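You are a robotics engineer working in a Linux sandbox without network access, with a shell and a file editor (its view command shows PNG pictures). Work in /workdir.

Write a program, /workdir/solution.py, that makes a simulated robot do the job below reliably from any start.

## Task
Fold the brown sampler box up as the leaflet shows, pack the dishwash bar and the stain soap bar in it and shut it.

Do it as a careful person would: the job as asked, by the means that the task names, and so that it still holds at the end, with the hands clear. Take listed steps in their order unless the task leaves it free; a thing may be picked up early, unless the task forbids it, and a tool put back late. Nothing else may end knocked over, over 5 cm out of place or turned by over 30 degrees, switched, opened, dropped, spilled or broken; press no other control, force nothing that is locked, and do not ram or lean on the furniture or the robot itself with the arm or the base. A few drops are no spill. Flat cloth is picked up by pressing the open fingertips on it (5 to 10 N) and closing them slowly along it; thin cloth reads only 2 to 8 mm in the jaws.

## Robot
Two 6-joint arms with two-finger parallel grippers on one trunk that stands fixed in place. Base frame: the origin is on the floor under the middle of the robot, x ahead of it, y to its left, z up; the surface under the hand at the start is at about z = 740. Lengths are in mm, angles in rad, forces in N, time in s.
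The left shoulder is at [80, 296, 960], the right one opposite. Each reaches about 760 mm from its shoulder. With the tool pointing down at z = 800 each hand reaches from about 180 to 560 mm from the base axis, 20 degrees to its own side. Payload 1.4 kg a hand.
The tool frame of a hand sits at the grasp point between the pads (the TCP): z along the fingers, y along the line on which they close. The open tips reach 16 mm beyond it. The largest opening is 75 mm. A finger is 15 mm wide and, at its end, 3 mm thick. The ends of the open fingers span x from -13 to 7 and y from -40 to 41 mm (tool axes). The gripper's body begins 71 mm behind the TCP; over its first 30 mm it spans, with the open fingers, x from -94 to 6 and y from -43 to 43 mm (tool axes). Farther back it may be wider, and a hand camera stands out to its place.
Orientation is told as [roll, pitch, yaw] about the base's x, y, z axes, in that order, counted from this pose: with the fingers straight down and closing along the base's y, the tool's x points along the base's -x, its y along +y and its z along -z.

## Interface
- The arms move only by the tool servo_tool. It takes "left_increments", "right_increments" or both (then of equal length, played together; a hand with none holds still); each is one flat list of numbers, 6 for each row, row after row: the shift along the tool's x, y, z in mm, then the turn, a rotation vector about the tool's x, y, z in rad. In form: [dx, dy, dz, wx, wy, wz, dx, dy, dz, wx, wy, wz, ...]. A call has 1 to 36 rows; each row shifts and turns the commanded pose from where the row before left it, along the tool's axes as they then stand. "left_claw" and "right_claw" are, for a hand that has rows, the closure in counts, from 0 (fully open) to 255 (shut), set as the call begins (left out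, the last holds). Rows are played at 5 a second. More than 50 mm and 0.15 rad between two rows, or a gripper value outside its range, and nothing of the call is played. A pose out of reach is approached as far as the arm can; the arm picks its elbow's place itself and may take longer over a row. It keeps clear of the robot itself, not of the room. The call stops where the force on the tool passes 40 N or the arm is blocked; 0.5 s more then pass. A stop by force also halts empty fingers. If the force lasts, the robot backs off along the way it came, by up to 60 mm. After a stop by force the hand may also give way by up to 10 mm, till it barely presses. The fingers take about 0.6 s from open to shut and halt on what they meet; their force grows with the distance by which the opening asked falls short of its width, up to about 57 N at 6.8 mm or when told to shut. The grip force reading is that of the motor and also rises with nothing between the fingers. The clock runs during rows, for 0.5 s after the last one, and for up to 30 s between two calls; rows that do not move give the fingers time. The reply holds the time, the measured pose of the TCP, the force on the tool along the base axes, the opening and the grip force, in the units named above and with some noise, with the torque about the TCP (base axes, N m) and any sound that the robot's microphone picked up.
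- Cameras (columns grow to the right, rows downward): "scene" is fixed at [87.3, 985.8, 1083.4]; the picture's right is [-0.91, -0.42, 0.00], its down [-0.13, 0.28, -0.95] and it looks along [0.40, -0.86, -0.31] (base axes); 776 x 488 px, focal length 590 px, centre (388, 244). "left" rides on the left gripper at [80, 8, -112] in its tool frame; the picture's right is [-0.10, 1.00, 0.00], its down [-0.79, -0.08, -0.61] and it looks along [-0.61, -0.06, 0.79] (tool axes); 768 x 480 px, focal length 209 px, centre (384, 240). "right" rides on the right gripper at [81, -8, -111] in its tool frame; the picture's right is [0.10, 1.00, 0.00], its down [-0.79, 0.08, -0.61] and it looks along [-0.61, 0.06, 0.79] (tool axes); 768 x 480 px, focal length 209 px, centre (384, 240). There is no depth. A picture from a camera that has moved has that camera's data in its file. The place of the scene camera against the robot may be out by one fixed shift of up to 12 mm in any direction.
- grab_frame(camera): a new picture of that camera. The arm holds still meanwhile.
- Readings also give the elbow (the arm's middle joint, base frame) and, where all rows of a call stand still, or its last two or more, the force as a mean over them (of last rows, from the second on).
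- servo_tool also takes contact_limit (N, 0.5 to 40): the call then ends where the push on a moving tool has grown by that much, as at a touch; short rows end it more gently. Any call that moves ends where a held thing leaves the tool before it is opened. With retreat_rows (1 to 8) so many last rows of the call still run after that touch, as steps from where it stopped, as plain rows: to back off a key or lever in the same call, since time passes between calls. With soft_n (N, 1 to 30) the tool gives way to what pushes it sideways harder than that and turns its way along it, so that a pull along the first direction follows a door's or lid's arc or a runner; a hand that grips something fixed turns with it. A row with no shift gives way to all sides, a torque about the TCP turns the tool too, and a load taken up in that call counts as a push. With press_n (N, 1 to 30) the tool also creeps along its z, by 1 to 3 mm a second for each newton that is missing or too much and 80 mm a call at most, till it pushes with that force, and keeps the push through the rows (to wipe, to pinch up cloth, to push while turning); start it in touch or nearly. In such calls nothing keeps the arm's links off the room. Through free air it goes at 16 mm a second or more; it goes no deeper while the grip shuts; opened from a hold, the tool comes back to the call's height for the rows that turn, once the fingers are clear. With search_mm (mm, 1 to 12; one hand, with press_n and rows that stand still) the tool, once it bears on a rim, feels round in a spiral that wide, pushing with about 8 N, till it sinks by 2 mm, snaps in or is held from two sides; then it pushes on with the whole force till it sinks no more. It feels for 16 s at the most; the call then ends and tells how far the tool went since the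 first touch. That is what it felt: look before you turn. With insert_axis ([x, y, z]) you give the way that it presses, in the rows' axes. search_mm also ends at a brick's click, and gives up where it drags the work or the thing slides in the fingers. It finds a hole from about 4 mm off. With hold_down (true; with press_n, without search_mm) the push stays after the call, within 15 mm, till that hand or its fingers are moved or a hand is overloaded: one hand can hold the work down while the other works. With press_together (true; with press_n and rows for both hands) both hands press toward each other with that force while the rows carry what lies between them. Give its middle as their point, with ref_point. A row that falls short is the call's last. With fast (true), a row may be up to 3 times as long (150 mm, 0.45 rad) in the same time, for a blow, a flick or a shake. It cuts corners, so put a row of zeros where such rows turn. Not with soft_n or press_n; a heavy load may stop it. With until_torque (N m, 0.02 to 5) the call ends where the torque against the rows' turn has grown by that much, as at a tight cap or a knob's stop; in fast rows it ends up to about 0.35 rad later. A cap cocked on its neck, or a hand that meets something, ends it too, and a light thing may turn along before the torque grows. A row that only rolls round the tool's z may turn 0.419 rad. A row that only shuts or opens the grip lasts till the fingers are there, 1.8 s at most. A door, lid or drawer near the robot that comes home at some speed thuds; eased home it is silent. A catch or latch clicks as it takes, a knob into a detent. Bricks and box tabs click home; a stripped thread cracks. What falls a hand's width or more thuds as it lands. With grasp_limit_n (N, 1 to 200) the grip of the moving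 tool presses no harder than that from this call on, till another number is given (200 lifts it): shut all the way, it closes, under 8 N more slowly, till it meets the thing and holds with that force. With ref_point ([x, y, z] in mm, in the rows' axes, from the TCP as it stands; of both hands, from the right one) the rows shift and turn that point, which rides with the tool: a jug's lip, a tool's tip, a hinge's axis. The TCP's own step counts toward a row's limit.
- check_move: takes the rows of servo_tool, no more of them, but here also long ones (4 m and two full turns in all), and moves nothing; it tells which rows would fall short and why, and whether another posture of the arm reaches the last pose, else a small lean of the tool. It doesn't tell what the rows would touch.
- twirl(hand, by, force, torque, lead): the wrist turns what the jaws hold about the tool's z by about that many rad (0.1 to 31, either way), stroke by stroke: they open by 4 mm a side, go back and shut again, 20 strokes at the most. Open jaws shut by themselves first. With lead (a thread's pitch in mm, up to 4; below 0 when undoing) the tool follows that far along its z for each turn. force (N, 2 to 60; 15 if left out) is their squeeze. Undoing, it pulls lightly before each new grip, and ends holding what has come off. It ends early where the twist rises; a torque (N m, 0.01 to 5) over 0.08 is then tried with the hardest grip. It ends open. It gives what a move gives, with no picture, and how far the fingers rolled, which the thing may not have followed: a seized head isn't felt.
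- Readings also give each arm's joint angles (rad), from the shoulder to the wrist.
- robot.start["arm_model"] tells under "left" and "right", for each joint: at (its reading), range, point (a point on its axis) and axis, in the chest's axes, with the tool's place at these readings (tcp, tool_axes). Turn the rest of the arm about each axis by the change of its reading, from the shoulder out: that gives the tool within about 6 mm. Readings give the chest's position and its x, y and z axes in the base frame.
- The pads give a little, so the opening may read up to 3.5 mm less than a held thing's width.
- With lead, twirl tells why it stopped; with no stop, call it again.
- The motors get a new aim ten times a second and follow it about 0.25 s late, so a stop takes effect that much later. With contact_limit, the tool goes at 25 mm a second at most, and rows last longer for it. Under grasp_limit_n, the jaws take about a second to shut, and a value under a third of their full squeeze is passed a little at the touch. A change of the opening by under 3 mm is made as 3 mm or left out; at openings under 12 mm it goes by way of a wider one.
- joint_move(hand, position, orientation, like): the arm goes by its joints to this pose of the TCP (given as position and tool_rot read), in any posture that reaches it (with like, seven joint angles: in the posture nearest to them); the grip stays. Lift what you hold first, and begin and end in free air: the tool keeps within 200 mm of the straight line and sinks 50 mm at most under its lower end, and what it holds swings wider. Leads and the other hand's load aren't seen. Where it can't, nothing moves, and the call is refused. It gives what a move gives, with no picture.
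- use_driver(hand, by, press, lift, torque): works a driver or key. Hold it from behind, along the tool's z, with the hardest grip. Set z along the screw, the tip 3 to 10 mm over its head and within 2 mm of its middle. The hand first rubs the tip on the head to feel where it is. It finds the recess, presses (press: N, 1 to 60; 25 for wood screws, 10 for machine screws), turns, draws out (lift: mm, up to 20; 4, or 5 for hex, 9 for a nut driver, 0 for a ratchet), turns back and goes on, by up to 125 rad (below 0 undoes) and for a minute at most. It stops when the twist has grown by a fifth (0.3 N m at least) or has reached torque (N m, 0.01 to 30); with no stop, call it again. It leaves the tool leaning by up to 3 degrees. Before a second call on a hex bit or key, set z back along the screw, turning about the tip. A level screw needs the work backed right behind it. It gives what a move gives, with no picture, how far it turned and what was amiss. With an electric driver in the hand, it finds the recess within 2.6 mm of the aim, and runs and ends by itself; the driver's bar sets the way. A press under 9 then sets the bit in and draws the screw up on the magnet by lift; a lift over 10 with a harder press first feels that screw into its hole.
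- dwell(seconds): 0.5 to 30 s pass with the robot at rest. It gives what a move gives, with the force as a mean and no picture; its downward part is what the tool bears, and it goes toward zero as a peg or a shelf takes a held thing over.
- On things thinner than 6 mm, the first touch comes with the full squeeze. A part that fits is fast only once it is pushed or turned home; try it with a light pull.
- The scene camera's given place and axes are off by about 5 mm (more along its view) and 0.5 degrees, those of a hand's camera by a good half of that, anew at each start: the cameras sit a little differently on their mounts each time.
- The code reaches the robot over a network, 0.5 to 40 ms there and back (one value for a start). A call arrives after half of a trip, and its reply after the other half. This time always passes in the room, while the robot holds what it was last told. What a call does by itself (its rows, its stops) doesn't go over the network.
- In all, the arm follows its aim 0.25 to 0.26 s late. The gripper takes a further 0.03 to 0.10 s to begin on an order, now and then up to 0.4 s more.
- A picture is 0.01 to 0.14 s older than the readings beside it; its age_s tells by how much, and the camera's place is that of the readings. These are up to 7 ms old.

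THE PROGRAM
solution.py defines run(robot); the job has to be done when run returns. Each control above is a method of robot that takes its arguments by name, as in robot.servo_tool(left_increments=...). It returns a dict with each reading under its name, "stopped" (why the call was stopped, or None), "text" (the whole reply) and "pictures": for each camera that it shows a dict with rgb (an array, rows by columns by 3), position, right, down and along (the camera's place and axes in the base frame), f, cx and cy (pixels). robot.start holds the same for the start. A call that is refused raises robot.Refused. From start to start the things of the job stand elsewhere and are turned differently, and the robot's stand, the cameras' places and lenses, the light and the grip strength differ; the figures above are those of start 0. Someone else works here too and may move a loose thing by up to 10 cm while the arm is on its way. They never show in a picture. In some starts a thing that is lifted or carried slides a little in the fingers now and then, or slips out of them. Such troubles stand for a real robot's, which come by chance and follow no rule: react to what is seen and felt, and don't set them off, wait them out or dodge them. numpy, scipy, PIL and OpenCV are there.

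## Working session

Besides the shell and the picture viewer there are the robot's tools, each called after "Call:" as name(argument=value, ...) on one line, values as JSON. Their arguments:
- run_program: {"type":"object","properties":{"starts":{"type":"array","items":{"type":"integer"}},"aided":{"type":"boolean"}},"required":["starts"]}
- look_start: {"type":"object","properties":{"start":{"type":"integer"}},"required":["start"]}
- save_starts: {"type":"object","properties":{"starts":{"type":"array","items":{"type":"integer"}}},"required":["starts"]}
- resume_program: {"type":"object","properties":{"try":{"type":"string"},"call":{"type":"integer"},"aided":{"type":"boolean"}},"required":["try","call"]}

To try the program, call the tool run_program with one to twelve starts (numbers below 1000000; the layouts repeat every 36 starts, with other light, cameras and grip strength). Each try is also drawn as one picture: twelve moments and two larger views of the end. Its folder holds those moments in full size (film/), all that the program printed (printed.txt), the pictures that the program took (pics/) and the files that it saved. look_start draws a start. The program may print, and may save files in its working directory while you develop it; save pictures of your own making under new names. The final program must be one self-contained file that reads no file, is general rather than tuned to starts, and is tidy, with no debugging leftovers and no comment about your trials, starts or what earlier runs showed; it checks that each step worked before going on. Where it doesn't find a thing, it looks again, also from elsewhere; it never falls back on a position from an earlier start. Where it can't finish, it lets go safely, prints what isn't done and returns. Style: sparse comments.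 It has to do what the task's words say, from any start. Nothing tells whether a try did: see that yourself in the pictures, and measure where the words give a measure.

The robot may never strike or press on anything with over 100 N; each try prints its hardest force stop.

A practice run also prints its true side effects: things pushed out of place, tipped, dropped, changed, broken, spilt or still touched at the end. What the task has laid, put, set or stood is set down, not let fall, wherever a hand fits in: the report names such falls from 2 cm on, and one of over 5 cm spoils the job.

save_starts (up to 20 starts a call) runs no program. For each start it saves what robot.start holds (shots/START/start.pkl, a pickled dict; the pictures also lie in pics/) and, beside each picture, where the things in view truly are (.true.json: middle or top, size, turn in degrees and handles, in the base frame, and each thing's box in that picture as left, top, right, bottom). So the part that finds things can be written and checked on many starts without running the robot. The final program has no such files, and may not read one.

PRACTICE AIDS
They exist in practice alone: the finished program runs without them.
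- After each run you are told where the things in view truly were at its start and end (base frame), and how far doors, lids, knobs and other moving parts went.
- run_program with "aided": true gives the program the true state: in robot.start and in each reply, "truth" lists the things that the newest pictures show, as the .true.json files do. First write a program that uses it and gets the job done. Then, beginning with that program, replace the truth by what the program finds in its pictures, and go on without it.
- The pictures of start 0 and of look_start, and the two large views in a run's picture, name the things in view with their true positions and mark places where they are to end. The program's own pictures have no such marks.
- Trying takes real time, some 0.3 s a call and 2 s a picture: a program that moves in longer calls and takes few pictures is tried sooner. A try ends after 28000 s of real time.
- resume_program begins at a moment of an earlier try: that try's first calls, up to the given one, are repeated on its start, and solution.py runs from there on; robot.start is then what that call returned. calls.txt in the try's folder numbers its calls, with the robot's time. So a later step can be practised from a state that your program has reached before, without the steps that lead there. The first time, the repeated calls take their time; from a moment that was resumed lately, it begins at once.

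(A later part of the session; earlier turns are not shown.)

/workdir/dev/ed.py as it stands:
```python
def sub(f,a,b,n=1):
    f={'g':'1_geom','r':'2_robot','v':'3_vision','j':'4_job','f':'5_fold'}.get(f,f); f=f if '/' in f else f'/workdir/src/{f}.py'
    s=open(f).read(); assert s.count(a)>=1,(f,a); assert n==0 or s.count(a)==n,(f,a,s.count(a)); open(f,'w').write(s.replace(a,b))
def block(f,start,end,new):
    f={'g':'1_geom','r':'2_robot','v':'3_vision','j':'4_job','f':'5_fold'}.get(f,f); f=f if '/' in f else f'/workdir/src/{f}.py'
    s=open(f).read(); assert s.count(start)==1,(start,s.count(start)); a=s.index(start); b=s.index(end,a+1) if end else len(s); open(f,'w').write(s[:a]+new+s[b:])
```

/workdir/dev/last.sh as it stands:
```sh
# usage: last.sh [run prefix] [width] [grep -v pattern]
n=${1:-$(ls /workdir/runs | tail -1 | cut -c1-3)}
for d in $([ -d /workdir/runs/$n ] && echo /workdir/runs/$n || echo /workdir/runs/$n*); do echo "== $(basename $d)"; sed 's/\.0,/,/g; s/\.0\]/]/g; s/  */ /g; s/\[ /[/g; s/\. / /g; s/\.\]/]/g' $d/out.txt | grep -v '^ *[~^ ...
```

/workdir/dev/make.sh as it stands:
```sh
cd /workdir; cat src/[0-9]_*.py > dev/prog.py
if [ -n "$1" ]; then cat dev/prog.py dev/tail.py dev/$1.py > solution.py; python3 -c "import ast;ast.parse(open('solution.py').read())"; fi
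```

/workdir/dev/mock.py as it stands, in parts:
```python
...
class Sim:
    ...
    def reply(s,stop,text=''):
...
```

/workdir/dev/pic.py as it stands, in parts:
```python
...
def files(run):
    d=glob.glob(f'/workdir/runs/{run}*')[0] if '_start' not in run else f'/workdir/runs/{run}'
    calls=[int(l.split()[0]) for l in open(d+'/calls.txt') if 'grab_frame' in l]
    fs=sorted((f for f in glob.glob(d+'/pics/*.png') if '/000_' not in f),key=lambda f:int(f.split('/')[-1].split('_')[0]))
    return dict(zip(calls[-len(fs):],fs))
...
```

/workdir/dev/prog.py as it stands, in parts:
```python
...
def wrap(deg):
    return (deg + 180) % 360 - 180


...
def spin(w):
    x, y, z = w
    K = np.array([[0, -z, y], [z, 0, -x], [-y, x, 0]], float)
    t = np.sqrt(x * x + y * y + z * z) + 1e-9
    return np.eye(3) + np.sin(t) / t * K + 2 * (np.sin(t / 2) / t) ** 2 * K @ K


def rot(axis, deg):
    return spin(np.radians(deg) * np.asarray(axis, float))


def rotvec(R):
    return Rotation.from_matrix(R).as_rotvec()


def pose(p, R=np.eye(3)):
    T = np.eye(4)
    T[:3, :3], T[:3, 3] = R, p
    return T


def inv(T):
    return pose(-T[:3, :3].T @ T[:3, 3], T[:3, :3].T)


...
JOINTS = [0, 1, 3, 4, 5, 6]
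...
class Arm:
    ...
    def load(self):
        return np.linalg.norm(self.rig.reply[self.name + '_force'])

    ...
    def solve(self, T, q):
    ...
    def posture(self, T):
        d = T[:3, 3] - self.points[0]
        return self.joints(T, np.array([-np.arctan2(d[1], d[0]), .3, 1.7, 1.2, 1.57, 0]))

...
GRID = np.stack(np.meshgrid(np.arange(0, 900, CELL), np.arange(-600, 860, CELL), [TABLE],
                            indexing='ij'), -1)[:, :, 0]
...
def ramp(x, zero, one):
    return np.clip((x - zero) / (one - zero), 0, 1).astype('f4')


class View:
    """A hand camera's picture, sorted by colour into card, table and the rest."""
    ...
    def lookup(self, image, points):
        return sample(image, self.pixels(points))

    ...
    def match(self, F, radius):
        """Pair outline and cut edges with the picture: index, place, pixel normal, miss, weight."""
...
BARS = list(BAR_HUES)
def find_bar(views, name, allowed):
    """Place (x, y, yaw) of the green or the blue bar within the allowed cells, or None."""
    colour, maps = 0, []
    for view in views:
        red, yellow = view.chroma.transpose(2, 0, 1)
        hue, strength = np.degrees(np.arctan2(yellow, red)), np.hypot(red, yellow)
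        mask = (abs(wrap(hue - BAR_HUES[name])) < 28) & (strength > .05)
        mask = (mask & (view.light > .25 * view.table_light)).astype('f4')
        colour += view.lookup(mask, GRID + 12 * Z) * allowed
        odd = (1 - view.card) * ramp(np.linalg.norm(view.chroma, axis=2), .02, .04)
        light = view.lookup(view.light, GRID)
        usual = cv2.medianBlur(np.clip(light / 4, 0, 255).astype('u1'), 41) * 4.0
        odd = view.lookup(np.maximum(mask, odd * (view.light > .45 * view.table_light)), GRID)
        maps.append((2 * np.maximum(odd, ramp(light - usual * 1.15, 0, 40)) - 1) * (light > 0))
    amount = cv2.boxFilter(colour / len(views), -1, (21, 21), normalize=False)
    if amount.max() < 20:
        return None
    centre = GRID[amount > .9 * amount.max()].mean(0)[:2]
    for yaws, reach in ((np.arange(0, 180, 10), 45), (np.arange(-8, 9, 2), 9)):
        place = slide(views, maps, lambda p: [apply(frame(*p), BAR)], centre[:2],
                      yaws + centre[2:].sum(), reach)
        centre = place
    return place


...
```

```bash
cd /workdir && sh dev/brief.sh 057; grep -h "MARK end" runs/057*/out.txt; grep -h "F l stop" runs/057*/out.txt | cut -c1-420
```

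```text
== 057_start12
END RS89 LS89 RB90 LB90 RF90 LF90 FW90 TOP88 IN92 BK88 LID92 RW96 LW93 FL88
end c695 t1042 pics132 {'take': 7, 'fold_front': 6, 'fold_wing': 5}
== 057_start16
END RS90 LS91 RB90 LB90 RF90 LF90 FW90 TOP85 IN94 BK88 LID92 RW97 LW92 FL87
end c685 t1013 pics130 {'take': 7, 'fold_front': 7}
== 057_start17
 STOP 93 l 40N take>pinch:1091
 STOP 589 l 45N take>scoop:1124
 STOP 603 l 42N take>scoop:1120
FAILED the left wing does not stand fold_lid:1410>fold_wing:1483
END RS89 LS89 RB90 LB90 RF90 LF90 FW90 TOP88 IN91 BK88 LID92 RW96 LW88 FL88
end c939 t1307 pics166 {'bring': 6, 'fold_side': 6, 'take': 10, 'fold_front': 7, 'fold_wing': 14}
== 057_start23
 SHORT 73 take>pinch:1087 ['left row 4 (row 4: the arm would meet']
 SHORT 74 take>pinch:1088 ['left row 1 (row 1: the arm would meet']
 SHORT 183 take>scoop:1119 ['left row 5 (row 5: the arm would meet'
 STOP 297 l 40N fold_ears>hold_side:1261
FAILED an arm was held up fold_ears:1253>hold_side:1261>travel:360
END RS89 LS89 RB90 LB90 RF90 LF90 FW90 TOP89 IN90 BK88 LID93 RW96 LW94 FL87
end c813 t1162 pics146 {'fold_side': 5, 'take': 15, 'fold_ear': 13, 'fold_front': 7, 'fold_wing': 5}
== 057_start30
L8 c201 t316 fold_ear q0.98 [367 69 1] e[6 -2.2 1.4] RW0(-6)
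 STOP 219 l 40N fold_ears>hold_side:1261
FAILED an arm was held up fold_ears:1253>hold_side:1261>travel:360
 STOP 307 l 69N fold_ears>hold_side:1261
FAILED an arm was held up fold_ears:1253>hold_side:1261>travel:360
pack [456 -392 96] -34 False
END RS90 LS91 RB90 LB90 RF90 LF90 FW90 TOP89 IN91 BK88 LID92 RW96 LW93 FL87
end c777 t1152 pics146 {'take': 7, 'fold_ears': 5, 'fold_ear': 15, 'fold_front': 6, 'fold_wing': 5, 'look_inside': 4}
== 057_start35
 STOP 522 l 47N take>scoop:1126
 STOP 538 l 47N take>scoop:1126
END RS89 LS89 RB90 LB90 RF90 LF90 FW90 TOP88 IN91 BK88 LID92 RW96 LW88 FL88
end c742 t1079 pics138 {'fold_side': 5, 'take': 8, 'fold_front': 6, 'fold_wing': 6}
MARK end c695 t1042 pics132 real810 cpu36 mem198
MARK end c685 t1013 pics130 real796 cpu36 mem199
MARK end c939 t1307 pics166 real1012 cpu48 mem198
MARK end c813 t1162 pics146 real891 cpu41 mem199
MARK end c777 t1152 pics146 real878 cpu42 mem198
MARK end c742 t1079 pics138 real851 cpu39 mem199
  F l stop stopped in row 1 (left hand): the force on the tool passed its limit at 40 N (the readings are from after the stop); the commanded pose is now the measured one before [array([ 4., -3., 18.]), array([ 3., -1., -2.])] after [array([ 3., -4.,  6.]), array([ 0.,  1., -1.])] [0.86, 0.52, 0.0, 2.13, 0.4, 1.59, -0.55] [0.1, 0.11, 0.0, 2.04, 0.97, 1.54, 0.16]
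  F l stop stopped in row 1 (left hand): the force on the tool passed its limit at 45 N (the readings are from after the stop); the commanded pose is now the measured one before [array([-10.,  -3.,  16.]), array([1., 0., 3.])] after [array([-4., -4., 16.]), array([-0., -0.,  1.])] [0.36, 0.15, 0.0, 2.76, -0.13, 1.64, -1.32] [0.58, 0.85, 0.0, 1.46, 0.8, 1.54, 0.72]
  F l stop stopped in row 4 (left hand): the force on the tool passed its limit at 42 N (the readings are from after the stop); the commanded pose is now the measured one before [array([ 3., -2., -3.]), array([4., 0., 6.])] after [array([-2., -5., 12.]), array([-1., -0.,  2.])] [0.36, 0.13, 0.0, 2.79, -0.15, 1.64, -1.32] [0.58, 0.85, 0.0, 1.47, 0.8, 1.54, 0.72]
  F l stop stopped in row 4 (left hand): the force on the tool passed its limit at 43 N (the readings are from after the stop); the commanded pose is now the measured one before [array([-2.,  2., -2.]), array([3., 1., 7.])] after [array([-4., -3., 19.]), array([-0., -1.,  2.])] [0.37, 0.13, 0.0, 2.79, -0.13, 1.64, -1.31] [0.58, 0.85, 0.0, 1.47, 0.79, 1.54, 0.72]
  F l stop stopped in row 4 (left hand): the force on the tool passed its limit at 46 N (the readings are from after the stop); the commanded pose is now the measured one before [array([-0.,  2., -4.]), array([2., 2., 7.])] after [array([-3., -2., 16.]), array([0., 0., 2.])] [0.38, 0.12, 0.0, 2.81, -0.16, 1.65, -1.3] [0.58, 0.85, 0.0, 1.48, 0.79, 1.54, 0.72]
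  F l stop stopped in row 4 (left hand): the force on the tool passed its limit at 44 N (the readings are from after the stop); the commanded pose is now the measured one before [array([-0.,  1., -3.]), array([4., 1., 6.])] after [array([-4., -3., 18.]), array([ 0., -0.,  0.])] [0.38, 0.12, 0.0, 2.8, -0.15, 1.65, -1.3] [0.58, 0.85, 0.0, 1.48, 0.79, 1.54, 0.71]
  F l stop stopped in row 4 (left hand): the force on the tool passed its limit at 42 N (the readings are from after the stop); the commanded pose is now the measured one before [array([ 0., -0., -5.]), array([2., 1., 7.])] after [array([-2., -3., 16.]), array([ 0., -0.,  1.])] [0.38, 0.12, 0.0, 2.8, -0.14, 1.65, -1.3] [0.58, 0.84, 0.0, 1.48, 0.79, 1.54, 0.71]
  F l stop stopped in row 3 (left hand): the force on the tool passed its limit at 47 N (the readings are from after the stop); the commanded pose is now the measured one before [array([-15.,  -7.,  34.]), array([0., 0., 6.])] after [array([-10.,  -6.,  24.]), array([-0., -1.,  2.])] [0.38, 0.13, 0.0, 2.8, -0.14, 1.66, -1.29] [0.58, 0.85, 0.0, 1.48, 0.79, 1.54, 0.71]
  F l stop stopped in row 4 (left hand): the force on the tool passed its limit at 44 N (the readings are from after the stop); the commanded pose is now the measured one before [array([ 3., -2., -4.]), array([2., 1., 7.])] after [array([-3., -2., 18.]), array([0., 0., 1.])] [0.38, 0.12, 0.0, 2.8, -0.14, 1.66, -1.3] [0.58, 0.85, 0.0, 1.48, 0.79, 1.53, 0.71]
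  F l stop stopped in row 9 (left hand): the force on the tool passed its limit at 40 N (the readings are from after the stop); the commanded pose is now the measured one before [array([-3.,  2.,  1.]), array([ 1., -1.,  7.])] after [array([0., 1., 0.]), array([-1., -2.,  3.])] [0.25, 0.57, 0.0, 1.81, 0.57, 0.87, -1.23] [0.58, 0.82, 0.0, 1.52, 0.34, 0.96, -0.87]
  F l stop stopped in row 9 (left hand): the force on the tool passed its limit at 40 N (the readings are from after the stop); the commanded pose is now the measured one before [array([-1., -1.,  2.]), array([-1., -1.,  6.])] after [array([ 0.,  0., -4.]), array([-0., -0.,  2.])] [0.31, 0.59, 0.0, 1.79, 0.54, 0.92, -1.16] [0.55, 0.83, 0.0, 1.51, 0.42, 0.99, -0.82]
  F l stop stopped in row 9 (left hand): the force on the tool passed its limit at 69 N (the readings are from after the stop); the commanded pose is now the measured one before [array([0., 0., 2.]), array([ 1., -1.,  6.])] after [array([-1., -1., -1.]), array([ 0., -0.,  2.])] [0.47, 0.15, 0.0, 2.44, 0.24, 0.96, -1.01] [0.8, 0.46, 0.0, 2.21, -0.06, 1.14, -0.55]
  F l stop stopped in row 9 (left hand): the force on the tool passed its limit at 50 N (the readings are from after the stop); the commanded pose is now the measured one before [array([-0.,  0.,  2.]), array([-1., -2.,  9.])] after [array([0., 5., 5.]), array([-1., -2.,  3.])] [0.46, 0.14, 0.0, 2.42, 0.34, 0.95, -1.02] [0.8, 0.46, 0.0, 2.22, -0.07, 1.13, -0.55]
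  F l stop stopped in row 4 (left hand): the force on the tool passed its limit at 47 N (the readings are from after the stop); the commanded pose is now the measured one before [array([-13.,  -5.,  30.]), array([-4., -3.,  2.])] after [array([-10.,  -3.,  26.]), array([-0., -1., -1.])] [0.34, 0.16, 0.0, 2.81, -0.17, 1.65, -1.32] [0.61, 0.85, 0.0, 1.47, 0.79, 1.56, 0.67]
  F l stop stopped in row 5 (left hand): the force on the tool passed its limit at 47 N (the readings are from after the stop); the commanded pose is now the measured one before [array([-14.,  -7.,  32.]), array([-0., -1.,  7.])] after [array([-9., -1., 26.]), array([ 1., -1.,  2.])] [0.34, 0.16, 0.0, 2.81, -0.16, 1.65, -1.32] [0.61, 0.86, 0.0, 1.46, 0.8, 1.56, 0.67]
```

```bash
cd /workdir && cp dev/prog.py dev/prog_057.py; sh dev/last.sh 057_start17 150 "F l stop" | sed -n '/MARK fold_front/,/FAILED/p' | head -50; sh dev/last.sh 057_start17 150 | grep -E "sag|study|edge"; sh dev/last.sh 057_start30 150 "F l stop"| sed -n '/MARK fold_sides/,/MARK fold_ears/p'
```

```text
MARK fold_front c489 t697 pics100 real501 cpu26 mem188
L36 c494 t702 fold_front q0.98 [387 68 1] e[-0.3 0.4 0.4] RF90(+11)
L37 c510 t731 raise_back q0.98 [361 34 -1] e[1.2 -1.3 -0.1] TOP86(-17) IN95(+6) BK29(+1)
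L38 c519 t746 fold_wing q0.99 [347 42 3] e[0.7 0.9 -0.3] BK3(+1)
L39 c534 t769 take q0.98 [343 39 5] e[0.4 0.2 -0.4] RW26(+3)
 felt r25 w3.4 [2.2 2.2]
L40 c561 t804 fold_wing q0.98 [352 37 4] e[0.4 -0 -0.3] BK1(-0) RW97(-0)
L41 c567 t810 fold_wing q0.98 [381 34 -5] e[0.6 -1.1 0 ] BK1(+1)
 slip take>pinch:1103
L42 c583 t834 take q0.98 [383 35 -5] e[1.5 -0.4 -0.5] LW24(+2)
 STOP 589 row 1 (left hand): F at 45 N (the readings take>scoop:1124
L43 c599 t850 fold_wing q0.98 [383 35 -5] e[1 -0.4 -0.5] BK0(+0) LW24(+3)
 STOP 603 row 4 (left hand): F at 42 N (the readings take>scoop:1120
L44 c613 t866 fold_wing q0.98 [381 35 -5] e[0.7 0.1 -0.2] BK0(+0) LW24(+2)
 STOP 617 row 4 (left hand): F at 43 N (the readings take>scoop:1120
L45 c627 t881 fold_wing q0.98 [381 36 -5] e[1.6 0.5 0.1] BK0(+0) LW24(+2)
 STOP 631 row 4 (left hand): F at 46 N (the readings take>scoop:1120
L46 c641 t896 fold_wing q0.98 [380 35 -5] e[0.8 -0.1 0 ] BK1(+0) LW24(+2)
 STOP 645 row 4 (left hand): F at 44 N (the readings take>scoop:1120
L47 c655 t912 fold_wing q0.98 [380 35 -4] e[1.9 0.5 0.2] BK1(+0) LW24(+2)
 STOP 659 row 4 (left hand): F at 42 N (the readings take>scoop:1120
L48 c669 t927 fold_wing q0.98 [380 35 -4] e[0.9 -0.1 0.1] BK1(+0) LW24(+2)
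 F l [-15 -7 34] take>scoop:1120
 F l [-15 -7 34] take>scoop:1123
 STOP 675 row 3 (left hand): F at 47 N (the readings take>scoop:1126
L49 c685 t944 fold_wing q0.98 [380 35 -4] e[0.8 -0.1 0.2] BK1(+0) LW24(+2)
 STOP 689 row 4 (left hand): F at 44 N (the readings take>scoop:1120
 F l [-4 -4 30] take>rise:375
FAILED the left wing does not stand fold_lid:1410>fold_wing:1483
study l t13 4 / 4 chi 1 [387.7 -53.9 6.9] [405 -54 7]
edge 200.0 true 217.0
study l t56 7 / 7 chi 8 [380.6 109.8 9 ] [400 109 9]
sag l 1.4
study r t91 7 / 7 chi 10 [386.2 116.6 10.4] [400 109 9]
study l t101 2 / 2 chi 10 [386.6 116.2 10.4] [400 109 9]
edge 204.0 true 218.0
sag r 2.3
MARK fold_sides c181 t284 pics46 real184 cpu13 mem186
L7 c186 t293 fold_ears q0.96 [359 85 -1] e[-2.2 -2 0.8] 
sag r 1.6
L8 c201 t316 fold_ear q0.98 [367 69 1] e[6 -2.2 1.4] RW0(-6)
L9 c209 t326 fold_ear q0.98 [364 69 1] e[2.9 -2.6 0.6] RS90(+7) RB49(-5)
L10 c218 t339 fold_ear q0.98 [366 68 1] e[3.4 -2.5 1.8] RS90(+10) RB91(+2)
 STOP 219 row 9 (left hand): F at 40 N (the readings fold_ears>hold_side:1261
FAILED an arm was held up fold_ears:1253>hold_side:1261>travel:360
L11 c230 t361 fold_ears q0.96 [360 69 0] e[-2.1 -1.3 0.9] RS85(-1) LS85(-0) RB91(+3) LB-7(-1) LF-7(-0)
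sag r 1.6
L12 c245 t385 fold_ear q0.99 [363 68 0] e[-0.6 -2.4 0.4] 
L13 c255 t396 fold_ear q0.95 [359 71 -1] e[-1.2 -1.6 0.6] 
L14 c263 t407 fold_ear q0.96 [358 72 -2] e[-1.2 -1.7 0.3] RF46(-1)
L15 c272 t420 fold_ear q0.96 [358 73 -2] e[-1.5 -1.2 0.3] RF91(-2)
L16 c279 t430 fold_ears q0.96 [345 74 -2] e[-1.1 -0.1 0.2] 
L17 c289 t442 fold_ear q0.99 [381 68 -1] e[0.6 -1.8 0.2] 
L18 c297 t453 fold_ear q0.99 [386 67 -1] e[1.4 -1.8 0.7] LB47(-2)
L19 c306 t466 fold_ear q0.99 [386 65 -2] e[0.5 -2.5 0.3] LB92(-3)
 STOP 307 row 9 (left hand): F at 69 N (the readings fold_ears>hold_side:1261
FAILED an arm was held up fold_ears:1253>hold_side:1261>travel:360
L20 c318 t488 fold_ears q0.96 [383 68 -1] e[-2.2 -0.2 0.7] RS85(-0) LS86(-1) RB91(+4) LB92(+3) RF91(-1) LF-7(-0)
L21 c328 t501 fold_ear q0.99 [384 65 -1] e[0.4 -2.9 0.4] 
 STOP 329 row 9 (left hand): F at 50 N (the readings fold_ears>hold_side:1261
FAILED an arm was held up fold_ears:1253>hold_side:1261>travel:360
L22 c340 t523 fold_ears q0.97 [382 67 -1] e[-2.2 0 0.6] RS85(-0) LS86(-1) RB91(+4) LB91(+4) RF91(-1) LF-7(-0)
L23 c350 t537 fold_ear q0.99 [381 66 -1] e[0.3 -2.1 -0.1] 
L24 c360 t549 fold_ear q0.97 [383 66 -1] e[0.1 -1.2 0.6] 
L25 c368 t560 fold_ear q0.97 [383 67 -1] e[-1.2 -0.9 0.2] LB91(+6) LF48(-1)
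L26 c377 t573 fold_ear q0.96 [385 68 0] e[-0.9 -0.9 0.4] LB91(+5) LF91(-3)
MARK fold_ears c379 t576 pics86 real425 cpu25 mem187
```

```bash
cd /workdir && cat dev/dry.py; sh dev/last.sh 057_start23 150 "F l stop"| sed -n '1,/MARK fold_sides/p'; sh dev/last.sh 057_start17 150 "F l stop"| sed -n '1,/MARK fold_sides/p'
```

```text
import sys,pickle,traceback,json,glob; sys.path.insert(0,'/workdir/dev')
import prog; from prog import *
np.set_printoptions(precision=1,suppress=True,linewidth=200)
def stack(): return [f.name for f in traceback.extract_stack() if f.filename.endswith('prog.py') and f.name not in('play','move','travel','settle','stay')]
class Fake:
    def __init__(s):
        s.start=pickle.load(open('/workdir/shots/13/start.pkl','rb')); s.r=dict(s.start); s.t=0; s.n=0; s.pics=0; s.seen=set()
    def servo_tool(s,**k):
        r=dict(s.r); r['stopped']=None; r['text']=''; s.n+=1; n=0
        for arm in (s.job.left,s.job.right):
            h=arm.name
            if h+'_increments' not in k: continue
            rows=np.reshape(k[h+'_increments'],(-1,6)); n=len(rows); assert n<=36 and np.linalg.norm(rows[:,:3],axis=1).max()<50 and np.linalg.norm(rows[:,3:],axis=1).max()<.15
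            q=arm.solve(arm.command,arm.qlast); T=arm.chain(q)[0]
            j=np.zeros(7); j[JOINTS]=q; r[h+'_joint angles']=j; r[h+'_position']=T[:3,3]; r[h+'_tool_rot']=Rotation.from_matrix(T[:3,:3]@down().T).as_euler('xyz')
            if h+'_claw' in k:
                st=stack(); w=75*(1-k[h+'_claw']/255)
                r[h+'_gripper_width']=w or (60 if 'pinch' in st else 51.7 if 'pack_bar' in st else 8.8 if st[-1]=='fold_lid' else 2.2)
            if 'roll_front' in stack(): r['text']='click'
        s.t+=n*.2+.5; s.r=r; return r
    def dwell(s,seconds): s.t+=seconds; return s.r
oldplan=Arm.plan
def plan(self,goals,**k):
    q=self.joints(self.goal,self.q)
    for T in goals if isinstance(goals,list) else [goals]:
        for P in between(self.goal,T,60,.3): q=self.joints(P,q)
        e=gap(self.true(q),T); e=np.linalg.norm(e*np.repeat([1,200],3))
        key='>'.join(stack()[-3:])
        if (e>2 or T[0,3]<228) and key not in self.rig.robot.seen: self.rig.robot.seen.add(key); print('  unreach',self.name,key,T[:3,3],round(e),q)
    self.qlast=q
    return oldplan(self,goals,**k)
Arm.plan=plan
class Dry(Job):
    def look(s,arm,*poses):
        B=s.B
        for T in poses: s.snap(arm,B@T)
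        s.spread=STEADY.copy(); s.believe(s.prior.copy())
    def look_inside(s): s.look(s.right,*[eye_pose(0,v,s.rig.clear,-V) for v in (-170,-10)])
    def seek_bar(s,name): return np.array([400,-280,30.])
    def touch(s,arm,p): Job.touch(s,arm,p); arm.sag=0
prog.View=lambda *a:None; prog.find_bar=lambda *a:None
def picture(s,arm): s.robot.pics+=1
Rig.picture=picture
for x,y,yaw,edge in eval(sys.argv[1]):
    f=Fake(); job=f.job=Dry(f); job.edge=edge; job.room=np.maximum(0,edge+425-GRID[...,0]); job.believe(np.r_[x,y,yaw,np.zeros(14)]); print(x,y,yaw,edge)
    try:
        job.park(job.right); job.bring(job.near_side()); print(' at',job.state[:3])
        for n in 'fold_sides fold_ears fold_front fold_lid pack shut let_go'.split()[:int(sys.argv[2])]:
            getattr(job,n)(); print(' ',n,f't{f.t:.0f} n{f.n} p{f.pics}',job.state[:3],end=';')
    except Failed as e: print('FAILED',e,job.state)
    print()
== 057_start23
study l t11 4 / 4 chi 4 [393.5 135.8 -34.8] [390 134 -35]
edge 220.0 true 217.0
L0 c20 t24 bring q0.98 [358 146 -34] e[-1.2 1 -0.4] 
study l t52 7 / 7 chi 9 [355.8 145.4 -34.1] [356 143 -34]
sag l 1.4
study r t86 7 / 7 chi 9 [352.9 140.9 -35 ] [356 143 -34]
study l t96 2 / 2 chi 10 [353.1 140.7 -35 ] [356 143 -34]
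edge 212.0 true 215.0
MARK prepare c59 t96 pics22 real59 cpu6 mem187
bar dish [344 -272 16] err [2 -1.8 1 ] c 63
bar stai [464 -248 32] err [4.7 2.2 2 ] c 67
MARK tidy_bars c67 t102 pics26 real65 cpu7 mem187
L1 c72 t111 fold_side q0.98 [353 140 -35] e[0.3 -1.1 -0.2] 
 SHORT 73 take>pinch:1087 ['left hand out of reach, approached as far as the arm can: row 4 (row 4: the arm would meet']
 SHORT 74 take>pinch:1088 ['left hand out of reach, approached as far as the arm can: row 1 (row 1: the arm would meet']
 SHORT 75 take>pinch:1090 ['left hand out of reach, approached as far as the arm can: row 1 (row 1: the arm would meet']
L2 c85 t126 take q0.98 [352 140 -35] e[-0.8 -0.7 -0.1] LS0(-1)
 SHORT 86 take>pinch:1087 ['left hand out of reach, approached as far as the arm can: row 4 (row 4: the arm would meet']
 SHORT 87 take>pinch:1088 ['left hand out of reach, approached as far as the arm can: row 1 (row 1: the arm would meet']
 SHORT 88 take>pinch:1090 ['left hand out of reach, approached as far as the arm can: row 1 (row 1: the arm would meet']
L3 c98 t141 take q0.98 [352 140 -35] e[-1.2 -1.2 -0.1] LS0(-0)
 SHORT 99 take>pinch:1087 ['left hand out of reach, approached as far as the arm can: row 4 (row 4: the arm would meet']
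 SHORT 100 take>pinch:1088 ['left hand out of reach, approached as far as the arm can: row 1 (row 1: the arm would meet']
 SHORT 101 take>pinch:1090 ['left hand out of reach, approached as far as the arm can: row 1 (row 1: the arm would meet']
L4 c111 t161 take q0.98 [353 140 -35] e[-0.2 -0.4 -0 ] LS0(-0)
 SHORT 112 take>pinch:1087 ['left hand out of reach, approached as far as the arm can: row 4 (row 4: the arm would meet']
 SHORT 113 take>pinch:1088 ['left hand out of reach, approached as far as the arm can: row 1 (row 1: the arm would meet']
 SHORT 114 take>pinch:1090 ['left hand out of reach, approached as far as the arm can: row 1 (row 1: the arm would meet']
L5 c124 t176 take q0.98 [353 140 -35] e[-0.5 -0.4 -0.1] LS0(-0)
 SHORT 125 take>pinch:1087 ['left hand out of reach, approached as far as the arm can: row 5 (row 5: the arm would meet']
 SHORT 126 take>pinch:1088 ['left hand out of reach, approached as far as the arm can: row 1 (row 1: the arm would meet']
 SHORT 127 take>pinch:1090 ['left hand out of reach, approached as far as the arm can: row 1 (row 1: the arm would meet']
L6 c137 t191 take q0.98 [352 140 -35] e[-0.9 -0.4 -0.2] LS0(-0)
 SHORT 138 take>pinch:1087 ['left hand out of reach, approached as far as the arm can: row 4 (row 4: the arm would meet']
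 SHORT 139 take>pinch:1088 ['left hand out of reach, approached as far as the arm can: row 1 (row 1: the arm would meet']
 SHORT 140 take>pinch:1090 ['left hand out of reach, approached as far as the arm can: row 1 (row 1: the arm would meet']
L7 c150 t206 take q0.98 [352 140 -35] e[-0.6 -0.4 -0.1] LS0(-0)
L8 c154 t210 fold_side q0.98 [352 140 -35] e[-0.7 -0.6 -0.1] 
 SHORT 155 take>pinch:1087 ['left hand out of reach, approached as far as the arm can: row 4 (row 4: the arm would meet']
 SHORT 157 take>pinch:1090 ['left hand out of reach, approached as far as the arm can: row 1 (row 1: the arm would meet']
L9 c167 t228 take q0.98 [359 136 -35] e[-1.1 -0.8 0.4] LS21(-0)
 F l [-12 -2 27] take>pinch:1088
 SHORT 172 take>pinch:1090 ['left hand out of reach, approached as far as the arm can: row 2 (row 2: the arm would meet']
 F l [-2 -0 32] take>pinch:1100
L10 c182 t247 take q0.98 [357 135 -34] e[-1.9 -1.1 -0.3] LS37(-1)
 SHORT 183 take>scoop:1119 ['left hand out of reach, approached as far as the arm can: row 5 (row 5: the arm would meet']
 felt r24 w2.4 [-3.2 -2.9]
L11 c202 t286 fold_side q0.98 [362 130 9] e[-1.2 0.6 0.4] LS87(-0) LB-9(-0) LF-9(+2)
L12 c206 t289 fold_side q0.98 [362 129 9] e[-1.1 -0.5 0.2] 
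L13 c221 t312 take q0.98 [361 129 9] e[0.1 -0.9 0.1] RS20(-0)
 slip take>pinch:1103
L14 c237 t332 take q0.98 [366 125 8] e[-0.6 -0.8 -0.2] RS34(-0)
 felt r24 w3.1 [1.5 -2.6]
L15 c259 t376 fold_side q0.97 [362 81 2] e[0.8 1.9 0.5] RS87(-0) RB-10(-1) RF-10(+2)
MARK fold_sides c259 t376 pics56 real236 cpu16 mem187
== 057_start17
study l t13 4 / 4 chi 1 [387.7 -53.9 6.9] [405 -54 7]
edge 200.0 true 217.0
L0 c20 t28 bring q0.99 [383 111 9] e[-0.2 1.9 0.1] 
study l t56 7 / 7 chi 8 [380.6 109.8 9 ] [400 109 9]
sag l 1.4
study r t91 7 / 7 chi 10 [386.2 116.6 10.4] [400 109 9]
study l t101 2 / 2 chi 10 [386.6 116.2 10.4] [400 109 9]
edge 204.0 true 218.0
MARK prepare c59 t101 pics22 real64 cpu6 mem187
bar dish [372 -376 132] err [-1.5 -3.7 1.6] c 63
bar stai [532 -352 164] err [3.9 1.5 -0.4] c 67
bar dish [372 -376 132] err [-1.5 -3.7 1.6] c 78
bar stai [468 -308 166] err [1.1 -3.1 1.6] c 82
MARK tidy_bars c82 t124 pics30 real80 cpu8 mem187
L1 c87 t132 fold_side q0.99 [387 116 10] e[0.6 -0 -0.1] 
 STOP 93 row 1 (left hand): F at 40 N (the readings take>pinch:1091
L2 c99 t145 take q0.99 [387 116 11] e[-0.2 -0.9 0.1] LS1(-1)
L3 c114 t166 take q0.99 [389 118 10] e[0.1 -0.8 0.1] LS20(-2)
 felt r37 w4.6 [-9.9 1.1]
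L4 c136 t205 fold_side q0.98 [350 135 10] e[-1.7 -0.8 -0.5] LS88(+1) LB-12(+1) LF-12(+1)
L5 c140 t209 fold_side q0.98 [352 135 10] e[-0.3 -0.7 -0.7] 
L6 c151 t222 bring q0.99 [353 136 10] e[-0 1.5 -0.5] 
L7 c166 t248 take q0.98 [353 134 10] e[0.1 -0.6 -0.4] RS21(-0)
L8 c180 t264 fold_side q0.98 [312 130 8] e[0.6 -1.6 -0.4] RS25(-1)
L9 c191 t279 bring q0.98 [350 135 8] e[0.5 0.4 -0.4] 
L10 c202 t290 bring q0.98 [355 134 8] e[0.1 0.4 -0.2] 
L11 c216 t309 fold_side q0.98 [315 134 6] e[0.6 -1.5 -0.1] RS28(-1)
L12 c227 t323 bring q0.98 [350 136 7] e[0.9 0.2 -0.4] 
L13 c238 t335 bring q0.98 [356 134 7] e[0.6 0.3 -0.2] 
L14 c253 t362 take q0.98 [347 133 6] e[0.4 -0.4 -0.3] RS47(-1)
 felt r22 w1.9 [0.9 -2.8]
L15 c275 t405 fold_side q0.98 [360 81 1] e[0.8 0.8 -0.2] RS87(-0) RB-10(-1) RF-10(+1)
MARK fold_sides c275 t405 pics60 real258 cpu16 mem188
```

```bash
cd /workdir && sh dev/last.sh 057_start30 150 "F l stop"| sed -n '/MARK fold_lid/,$p'; sh dev/last.sh 057_start30 150 | grep "^bar"; sh dev/last.sh 057_start16 150 "F l stop"| sed -n '/MARK fold_ears/,$p' | grep -v "^bar"; grep -h "^bar" runs/05[47]*/out.txt | awk '{print}' | sed 's/  */ /g' | python3 -c "
import sys,re
for l in sys.stdin:
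    m=re.search(r'err \[(.*?)\]',l)
    if m and max(abs(float(x)) for x in m[1].split())>6: print(l,end='')"
```

```text
MARK fold_lid c679 t998 pics126 real793 cpu37 mem187
L47 c684 t1003 look_inside q0.94 [355 38 0] e[-2 -0.7 0.9] RF90(+7) LF90(+7) FW90(-6) IN90(+10) RW96(+8)
bar dish [384 -264 148] err [3.8 -0.9 2.8] c 688
bar stai [456 -392 92] err [-7.1 -35.5 82.8] c 692
pack [384 -264 148] 34 True
L48 c707 t1036 look_inside q0.93 [355 38 0] e[-1.6 -0.2 0.8] FW90(-7) IN90(+11) RW96(+8)
bar stai [456 -392 96] err [-7.1 -35.5 86.8] c 711
pack [456 -392 96] -34 False
L49 c721 t1065 look_inside q0.92 [354 37 0] e[-2.9 -1 1 ] RF90(+7) IN90(+11)
bar stai [496 -336 26] err [5.4 -1.1 -2.2] c 725
pack [496 -336 26] -34 True
L50 c740 t1092 look_inside q0.92 [352 38 -1] e[-2.1 0.7 0.3] FW90(-8) IN90(+11) RW96(+9)
MARK pack c740 t1092 pics142 real846 cpu41 mem198
L51 c744 t1098 shut q0.97 [355 37 -1] e[0.9 -0.6 0.2] RF90(+9) LF90(+7) IN90(+9)
L52 c767 t1134 shut q0.95 [352 35 0] e[-1.9 -4 0.8] LF90(+7) IN91(+9) BK88(+3) LID93(-5)
MARK shut c767 t1134 pics146 real871 cpu42 mem198
MARK push_back c771 t1142 pics146 real875 cpu42 mem198
END RS90 LS91 RB90 LB90 RF90 LF90 FW90 TOP89 IN91 BK88 LID92 RW96 LW93 FL87
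MARK end c777 t1152 pics146 real878 cpu42 mem198
bar dish [384 -140 144] err [2.3 1.1 -1.2] c 63
bar stai [596 -172 10] err [6.7 -1.1 0.8] c 67
bar dish [384 -264 148] err [3.8 -0.9 2.8] c 78
bar stai [596 -172 10] err [6.7 -1.1 0.8] c 82
bar dish [384 -264 148] err [3.8 -0.9 2.8] c 93
bar stai [456 -400 96] err [-7.1 -43.5 86.8] c 97
bar dish [384 -264 148] err [3.8 -0.9 2.8] c 688
bar stai [456 -392 92] err [-7.1 -35.5 82.8] c 692
bar stai [456 -392 96] err [-7.1 -35.5 86.8] c 711
bar stai [496 -336 26] err [5.4 -1.1 -2.2] c 725
MARK fold_ears c307 t462 pics74 real349 cpu20 mem187
L21 c312 t472 fold_front q0.97 [415 67 0] e[-0 0.4 0.3] 
L22 c327 t496 take q0.98 [415 62 -2] e[0.1 0.2 0.3] IN12(+1)
L23 c342 t518 take q0.98 [418 54 -4] e[-0.3 0.5 -0.3] IN19(+1)
L24 c356 t534 fold_front q0.98 [424 86 -5] e[0.5 0.1 -0.4] IN22(-1)
L25 c370 t551 fold_front q0.98 [370 53 0] e[-1.1 1 -0.2] TOP10(-11) IN56(+8)
L26 c382 t565 fold_front q0.97 [370 50 0] e[0.5 0.2 0.5] FW37(+0) IN31(+2)
 slip fold_front>roll_front:1381
 slip fold_front>roll_front:1382
 heard: click, click fold_front>roll_front:1389
L27 c407 t596 fold_front q0.97 [374 50 2] e[-0.4 0.7 0.3] FW90(+0) TOP80(+3) IN99(-1)
MARK fold_front c407 t596 pics88 real446 cpu24 mem187
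L28 c412 t602 fold_front q0.97 [373 50 2] e[-1.7 0.2 0.2] 
L29 c428 t631 raise_back q0.96 [359 35 0] e[0.3 -1 -0.4] FW90(-5) TOP79(-9) BK30(+0)
L30 c437 t646 fold_wing q0.98 [346 40 3] e[-1.5 0.1 0.1] RB90(-7) BK3(+1)
 slip take>pinch:1103
L31 c453 t670 take q0.98 [342 37 5] e[-1.4 -0.1 -0.3] RW26(+2)
 felt r23 w2.2 [0.8 -2.1]
L32 c480 t706 fold_wing q0.98 [352 44 4] e[-0.7 0.4 -0.1] BK1(+0) RW97(-0)
L33 c486 t713 fold_wing q0.99 [377 34 -14] e[-0.9 -0.3 0 ] BK1(+1)
L34 c501 t737 take q0.98 [380 33 -15] e[-0.3 -0.5 -0.2] LW22(+4)
 felt r25 w2.4 [-5.9 1 ]
L35 c529 t776 fold_wing q0.98 [377 37 -14] e[-0.7 0.7 0.4] BK1(-1) LW92(-1)
L36 c535 t785 fold_lid_flap q0.97 [375 34 -1] e[-2.1 -1.3 -0.3] FW90(-6)
 slip take>pinch:1103
L37 c551 t810 take q0.97 [376 28 -1] e[-0.7 -1.3 0.1] FW90(-6) FL28(-1)
 felt r21 w2.0 [-0.5 -0.6]
L38 c573 t843 fold_lid_flap q0.97 [372 39 0] e[-1.2 -0.8 0.3] FW90(-5) BK2(-1) FL81(-1)
L39 c586 t864 raise_back q0.96 [358 34 0] e[-1.6 -1.8 0.3] TOP76(-6) BK89(-58)
L40 c593 t873 fold_front q0.95 [359 37 1] e[-0.6 0.9 0.7] FW90(-0) TOP75(+8) IN104(-6) RW97(+15)
 F r [3 3 30] seat_top>bear:365
MARK fold_lid c600 t884 pics114 real721 cpu32 mem187
L41 c605 t889 look_inside q0.94 [358 37 1] e[-0.3 0.9 0.6] 
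pack [360 -276 144] 34 True
L42 c628 t923 look_inside q0.92 [360 37 1] e[1.2 0.7 0.5] BK31(-5) LW92(+7)
pack [460 -392 48] -34 True
L43 c647 t952 look_inside q0.93 [359 36 1] e[0.9 0.2 0.7] TOP85(-5)
MARK pack c647 t952 pics126 real763 cpu34 mem199
L44 c651 t958 shut q0.95 [359 36 0] e[0.7 -0.4 0.3] LF90(+6) RW97(+14)
L45 c674 t993 shut q0.95 [357 33 1] e[-1.7 -0.7 -0.3] BK88(-1) LID93(+23)
MARK shut c674 t993 pics130 real788 cpu36 mem199
MARK push_back c679 t1004 pics130 real793 cpu36 mem199
END RS90 LS91 RB90 LB90 RF90 LF90 FW90 TOP85 IN94 BK88 LID92 RW97 LW92 FL87
MARK end c685 t1013 pics130 real796 cpu36 mem199
bar stai [ 592. -332. 48.] err [ 8.6 -2.2 1.1] c 67
bar stai [ 460. -392. 48.] err [ 8.8 -4.1 2.1] c 82
bar stai [ 620. -292. 162.] err [ 8.2 -2.8 1. ] c 67
bar stai [ 608. -176. 162.] err [10.1 -2.4 0.3] c 67
bar stai [ 608. -176. 162.] err [10.1 -2.4 0.3] c 82
bar stai [ 596. -172. 10.] err [ 6.7 -1.1 0.8] c 67
bar stai [ 596. -172. 10.] err [ 6.7 -1.1 0.8] c 82
bar stai [ 456. -400. 96.] err [ -7.1 -43.5 86.8] c 97
bar stai [ 456. -392. 92.] err [ -7.1 -35.5 82.8] c 692
bar stai [ 456. -392. 96.] err [ -7.1 -35.5 86.8] c 711
bar stai [ 608. -176. 162.] err [ 8.3 -3.6 0. ] c 67
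bar stai [ 608. -176. 162.] err [ 8.3 -3.6 0. ] c 82
```

```bash
cd /workdir && cat dev/pic.py; python3 dev/pic.py 2 057_start30:690,692 057_start16:672,674
```

```text
import glob,json,cv2,numpy as np,sys
def files(run):
    d=glob.glob(f'/workdir/runs/{run}*')[0] if '_start' not in run else f'/workdir/runs/{run}'
    calls=[int(l.split()[0]) for l in open(d+'/calls.txt') if 'grab_frame' in l]
    fs=sorted((f for f in glob.glob(d+'/pics/*.png') if '/000_' not in f),key=lambda f:int(f.split('/')[-1].split('_')[0]))
    return dict(zip(calls[-len(fs):],fs))
def load(f):
    j=json.load(open(f[:-4]+'.json')); j['rgb']=cv2.imread(f)[...,::-1]; return j
if __name__=='__main__':
    ims=[]
    for a in sys.argv[2:]:
        run,cs=a.split(':'); F=files(run)
        for c in cs.split(','):
            k=max(k for k in F if k<=int(c)); im=cv2.imread(F[k]); cv2.putText(im,f'{run} c{k}',(5,20),0,.7,(0,255,255),2); ims.append(im)
    c=int(sys.argv[1]); w=min(768,1400//c); ims=[cv2.resize(i,(w,w*5//8),interpolation=cv2.INTER_AREA) for i in ims]; ims+=[ims[0]*0]*(-len(ims)%c)
    cv2.imwrite('/workdir/dev/v.png',np.vstack([np.hstack(ims[i:i+c]) for i in range(0,len(ims),c)]))
```

View /workdir/dev/v.png

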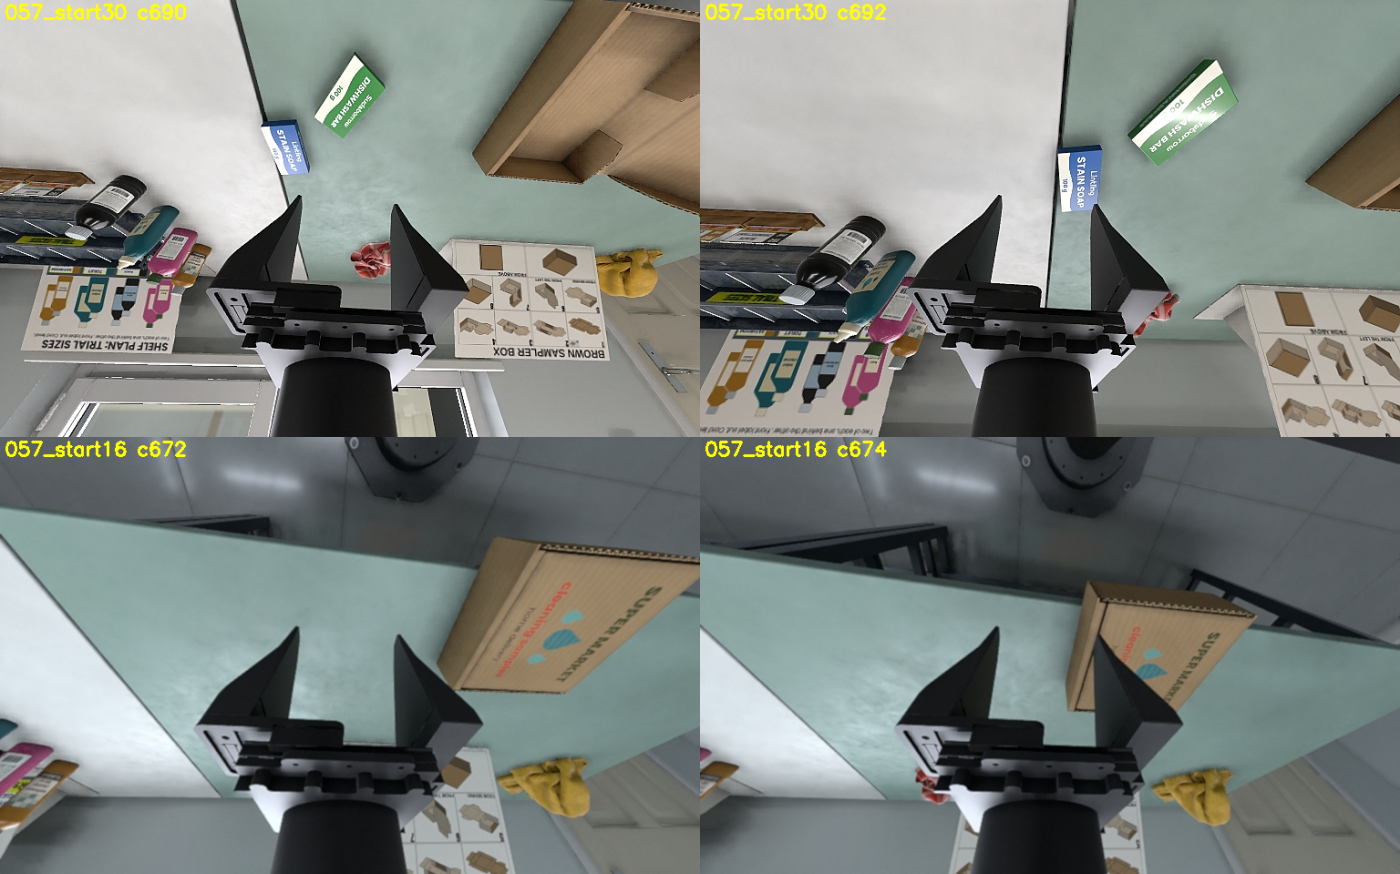

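```bash
cd /workdir && cat > dev/bartest.py <<'E'
import sys,re,glob,pickle,types
sys.path.insert(0,'/workdir/dev')
import prog; from prog import *
import pic
np.set_printoptions(precision=1,suppress=True,linewidth=200)
class Un(pickle.Unpickler):
    def find_class(s,m,n): return getattr(prog,n) if hasattr(prog,n) and 'numpy' not in m and 'coll' not in m else super().find_class(m,n)
def loadjob(run,tag): return Un(open(f'/workdir/runs/{run}/mark_{tag}.pkl','rb')).load()[3]
def view_of(job,arm,f):
    p=pic.load(f); s=[s for s in job.sightings if (s[0] is arm or getattr(s[0],'arm',0) is arm)][0]; mount=s[2] if s[0] is arm else s[0].mount
    C=pose(p['position'],spin(rotvec(np.array([p[k] for k in('right','down','along')]).T))); T=C@inv(mount)
    q=arm.solve(T,arm.posture(T)); j=np.zeros(7); j[JOINTS]=q; job.rig.reply[arm.name+'_joint angles']=j
    return View(arm,p)
if __name__=='__main__':
  E=[]
  for d in sorted(sum([glob.glob(f'/workdir/runs/{a}*') for a in sys.argv[1:]],[])):
    run=d.split('/')[-1]
    try: job=loadjob(run,'tidy_bars')
    except Exception as e: print(run,e); continue
    F=pic.files(run); seen=set()
    for l in open(d+'/out.txt'):
        m=re.match(r'bar (\w+) \[(.*?)\] err \[(.*?)\] c (\d+)',l)
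        if not m: continue
        p,e=(np.array(m[k].split(),float) for k in (2,3)); t=p-e
        if (m[1],*t.round(-1)) in seen: continue
        seen.add((m[1],*t.round(-1)))
        name=[b for b in BARS if b.startswith(m[1])][0]
        v=view_of(job,job.right,F[int(m[4])])
        r=find_bar([v],name,np.linalg.norm(GRID[...,:2]-t[:2],axis=2)<150)
        n=r-t; n[2]=wrap(2*n[2])/2; n[:2]=rot(Z,-t[2])[:2,:2]@n[:2]; E.append(n)
        if abs(n).max()>6: print(run,m[4],name,t,'old',e,'new(along,across)',n)
  E=np.array(E); print(len(E),'rms',np.sqrt((E**2).mean(0)),'max',abs(E).max(0))
E
python3 dev/bartest.py 049 054 057
python3 - <<'E'
import sys; sys.path.insert(0,'/workdir/dev')
from ed import *
sub('v',"""        odd = view.lookup(np.maximum(mask, odd * (view.light > .45 * view.table_light)), GRID)
        maps.append((2 * np.maximum(odd, ramp(light - usual * 1.15, 0, 40)) - 1) * (light > 0))""",
"""        odd = view.lookup(np.maximum(mask, odd * (view.light > .45 * view.table_light)), GRID)
        odd = np.maximum(odd, ramp(light - usual * 1.15, 0, 40))
        maps.append((2 * odd - 1 + 3 * view.lookup(mask, GRID)) * (light > 0))""")
E
sh dev/make.sh; python3 dev/bartest.py 049 054 057
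```

```text
054_start14 67 stain soap bar [ 550.3 -351.4   -4.5] old [ 5.7 -4.6  0.5] new(along,across) [ 6.  -4.1  0.5]
054_start16 67 stain soap bar [ 583.4 -329.8   46.9] old [ 8.6 -2.2  1.1] new(along,across) [ 4.3 -7.8  1.1]
054_start16 82 stain soap bar [ 451.2 -387.9   45.9] old [ 8.8 -4.1  2.1] new(along,across) [ 3.2 -9.2  2.1]
054_start17 [Errno 2] No such file or directory: '/workdir/runs/054_start17/mark_tidy_bars.pkl'
054_start19 63 dishwash bar [ 460.4 -255.6   37. ] old [-4.4 -4.4 -3. ] new(along,across) [-6.2 -0.9 -3. ]
054_start19 67 stain soap bar [ 611.8 -289.2  161. ] old [ 8.2 -2.8  1. ] new(along,across) [-8.7 -0.   1. ]
054_start35 67 stain soap bar [ 597.9 -173.6  161.7] old [10.1 -2.4  0.3] new(along,across) [-10.3  -0.9   0.3]
057_start30 67 stain soap bar [ 589.3 -170.9    9.2] old [ 6.7 -1.1  0.8] new(along,across) [ 6.4 -2.2  0.8]
057_start30 97 stain soap bar [ 463.1 -356.5    9.2] old [ -7.1 -43.5  86.8] new(along,across) [-14.  -41.8  86.8]
057_start35 67 stain soap bar [ 599.7 -172.4  162. ] old [ 8.3 -3.6  0. ] new(along,across) [-9.   0.9  0. ]
65 rms [ 3.9  5.9 10.9] max [14.  41.8 86.8]
049_start2 73 dishwash bar [ 471.  -241.   153.5] old [1.  1.  0.5] new(along,across) [-0.4 -1.3  6.5]
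054_start14 67 stain soap bar [ 550.3 -351.4   -4.5] old [ 5.7 -4.6  0.5] new(along,across) [ 6.  -4.1  0.5]
054_start16 67 stain soap bar [ 583.4 -329.8   46.9] old [ 8.6 -2.2  1.1] new(along,across) [ 4.3 -7.8 -0.9]
054_start16 82 stain soap bar [ 451.2 -387.9   45.9] old [ 8.8 -4.1  2.1] new(along,across) [ 0.4 -6.3  2.1]
054_start17 [Errno 2] No such file or directory: '/workdir/runs/054_start17/mark_tidy_bars.pkl'
054_start19 63 dishwash bar [ 460.4 -255.6   37. ] old [-4.4 -4.4 -3. ] new(along,across) [-6.2 -0.9 -3. ]
054_start19 67 stain soap bar [ 611.8 -289.2  161. ] old [ 8.2 -2.8  1. ] new(along,across) [-8.7 -0.  -1. ]
054_start35 67 stain soap bar [ 597.9 -173.6  161.7] old [10.1 -2.4  0.3] new(along,across) [-10.3  -0.9   0.3]
057_start30 67 stain soap bar [ 589.3 -170.9    9.2] old [ 6.7 -1.1  0.8] new(along,across) [ 6.4 -2.2  0.8]
65 rms [3.4 2.8 2. ] max [10.3  7.8  6.5]
```

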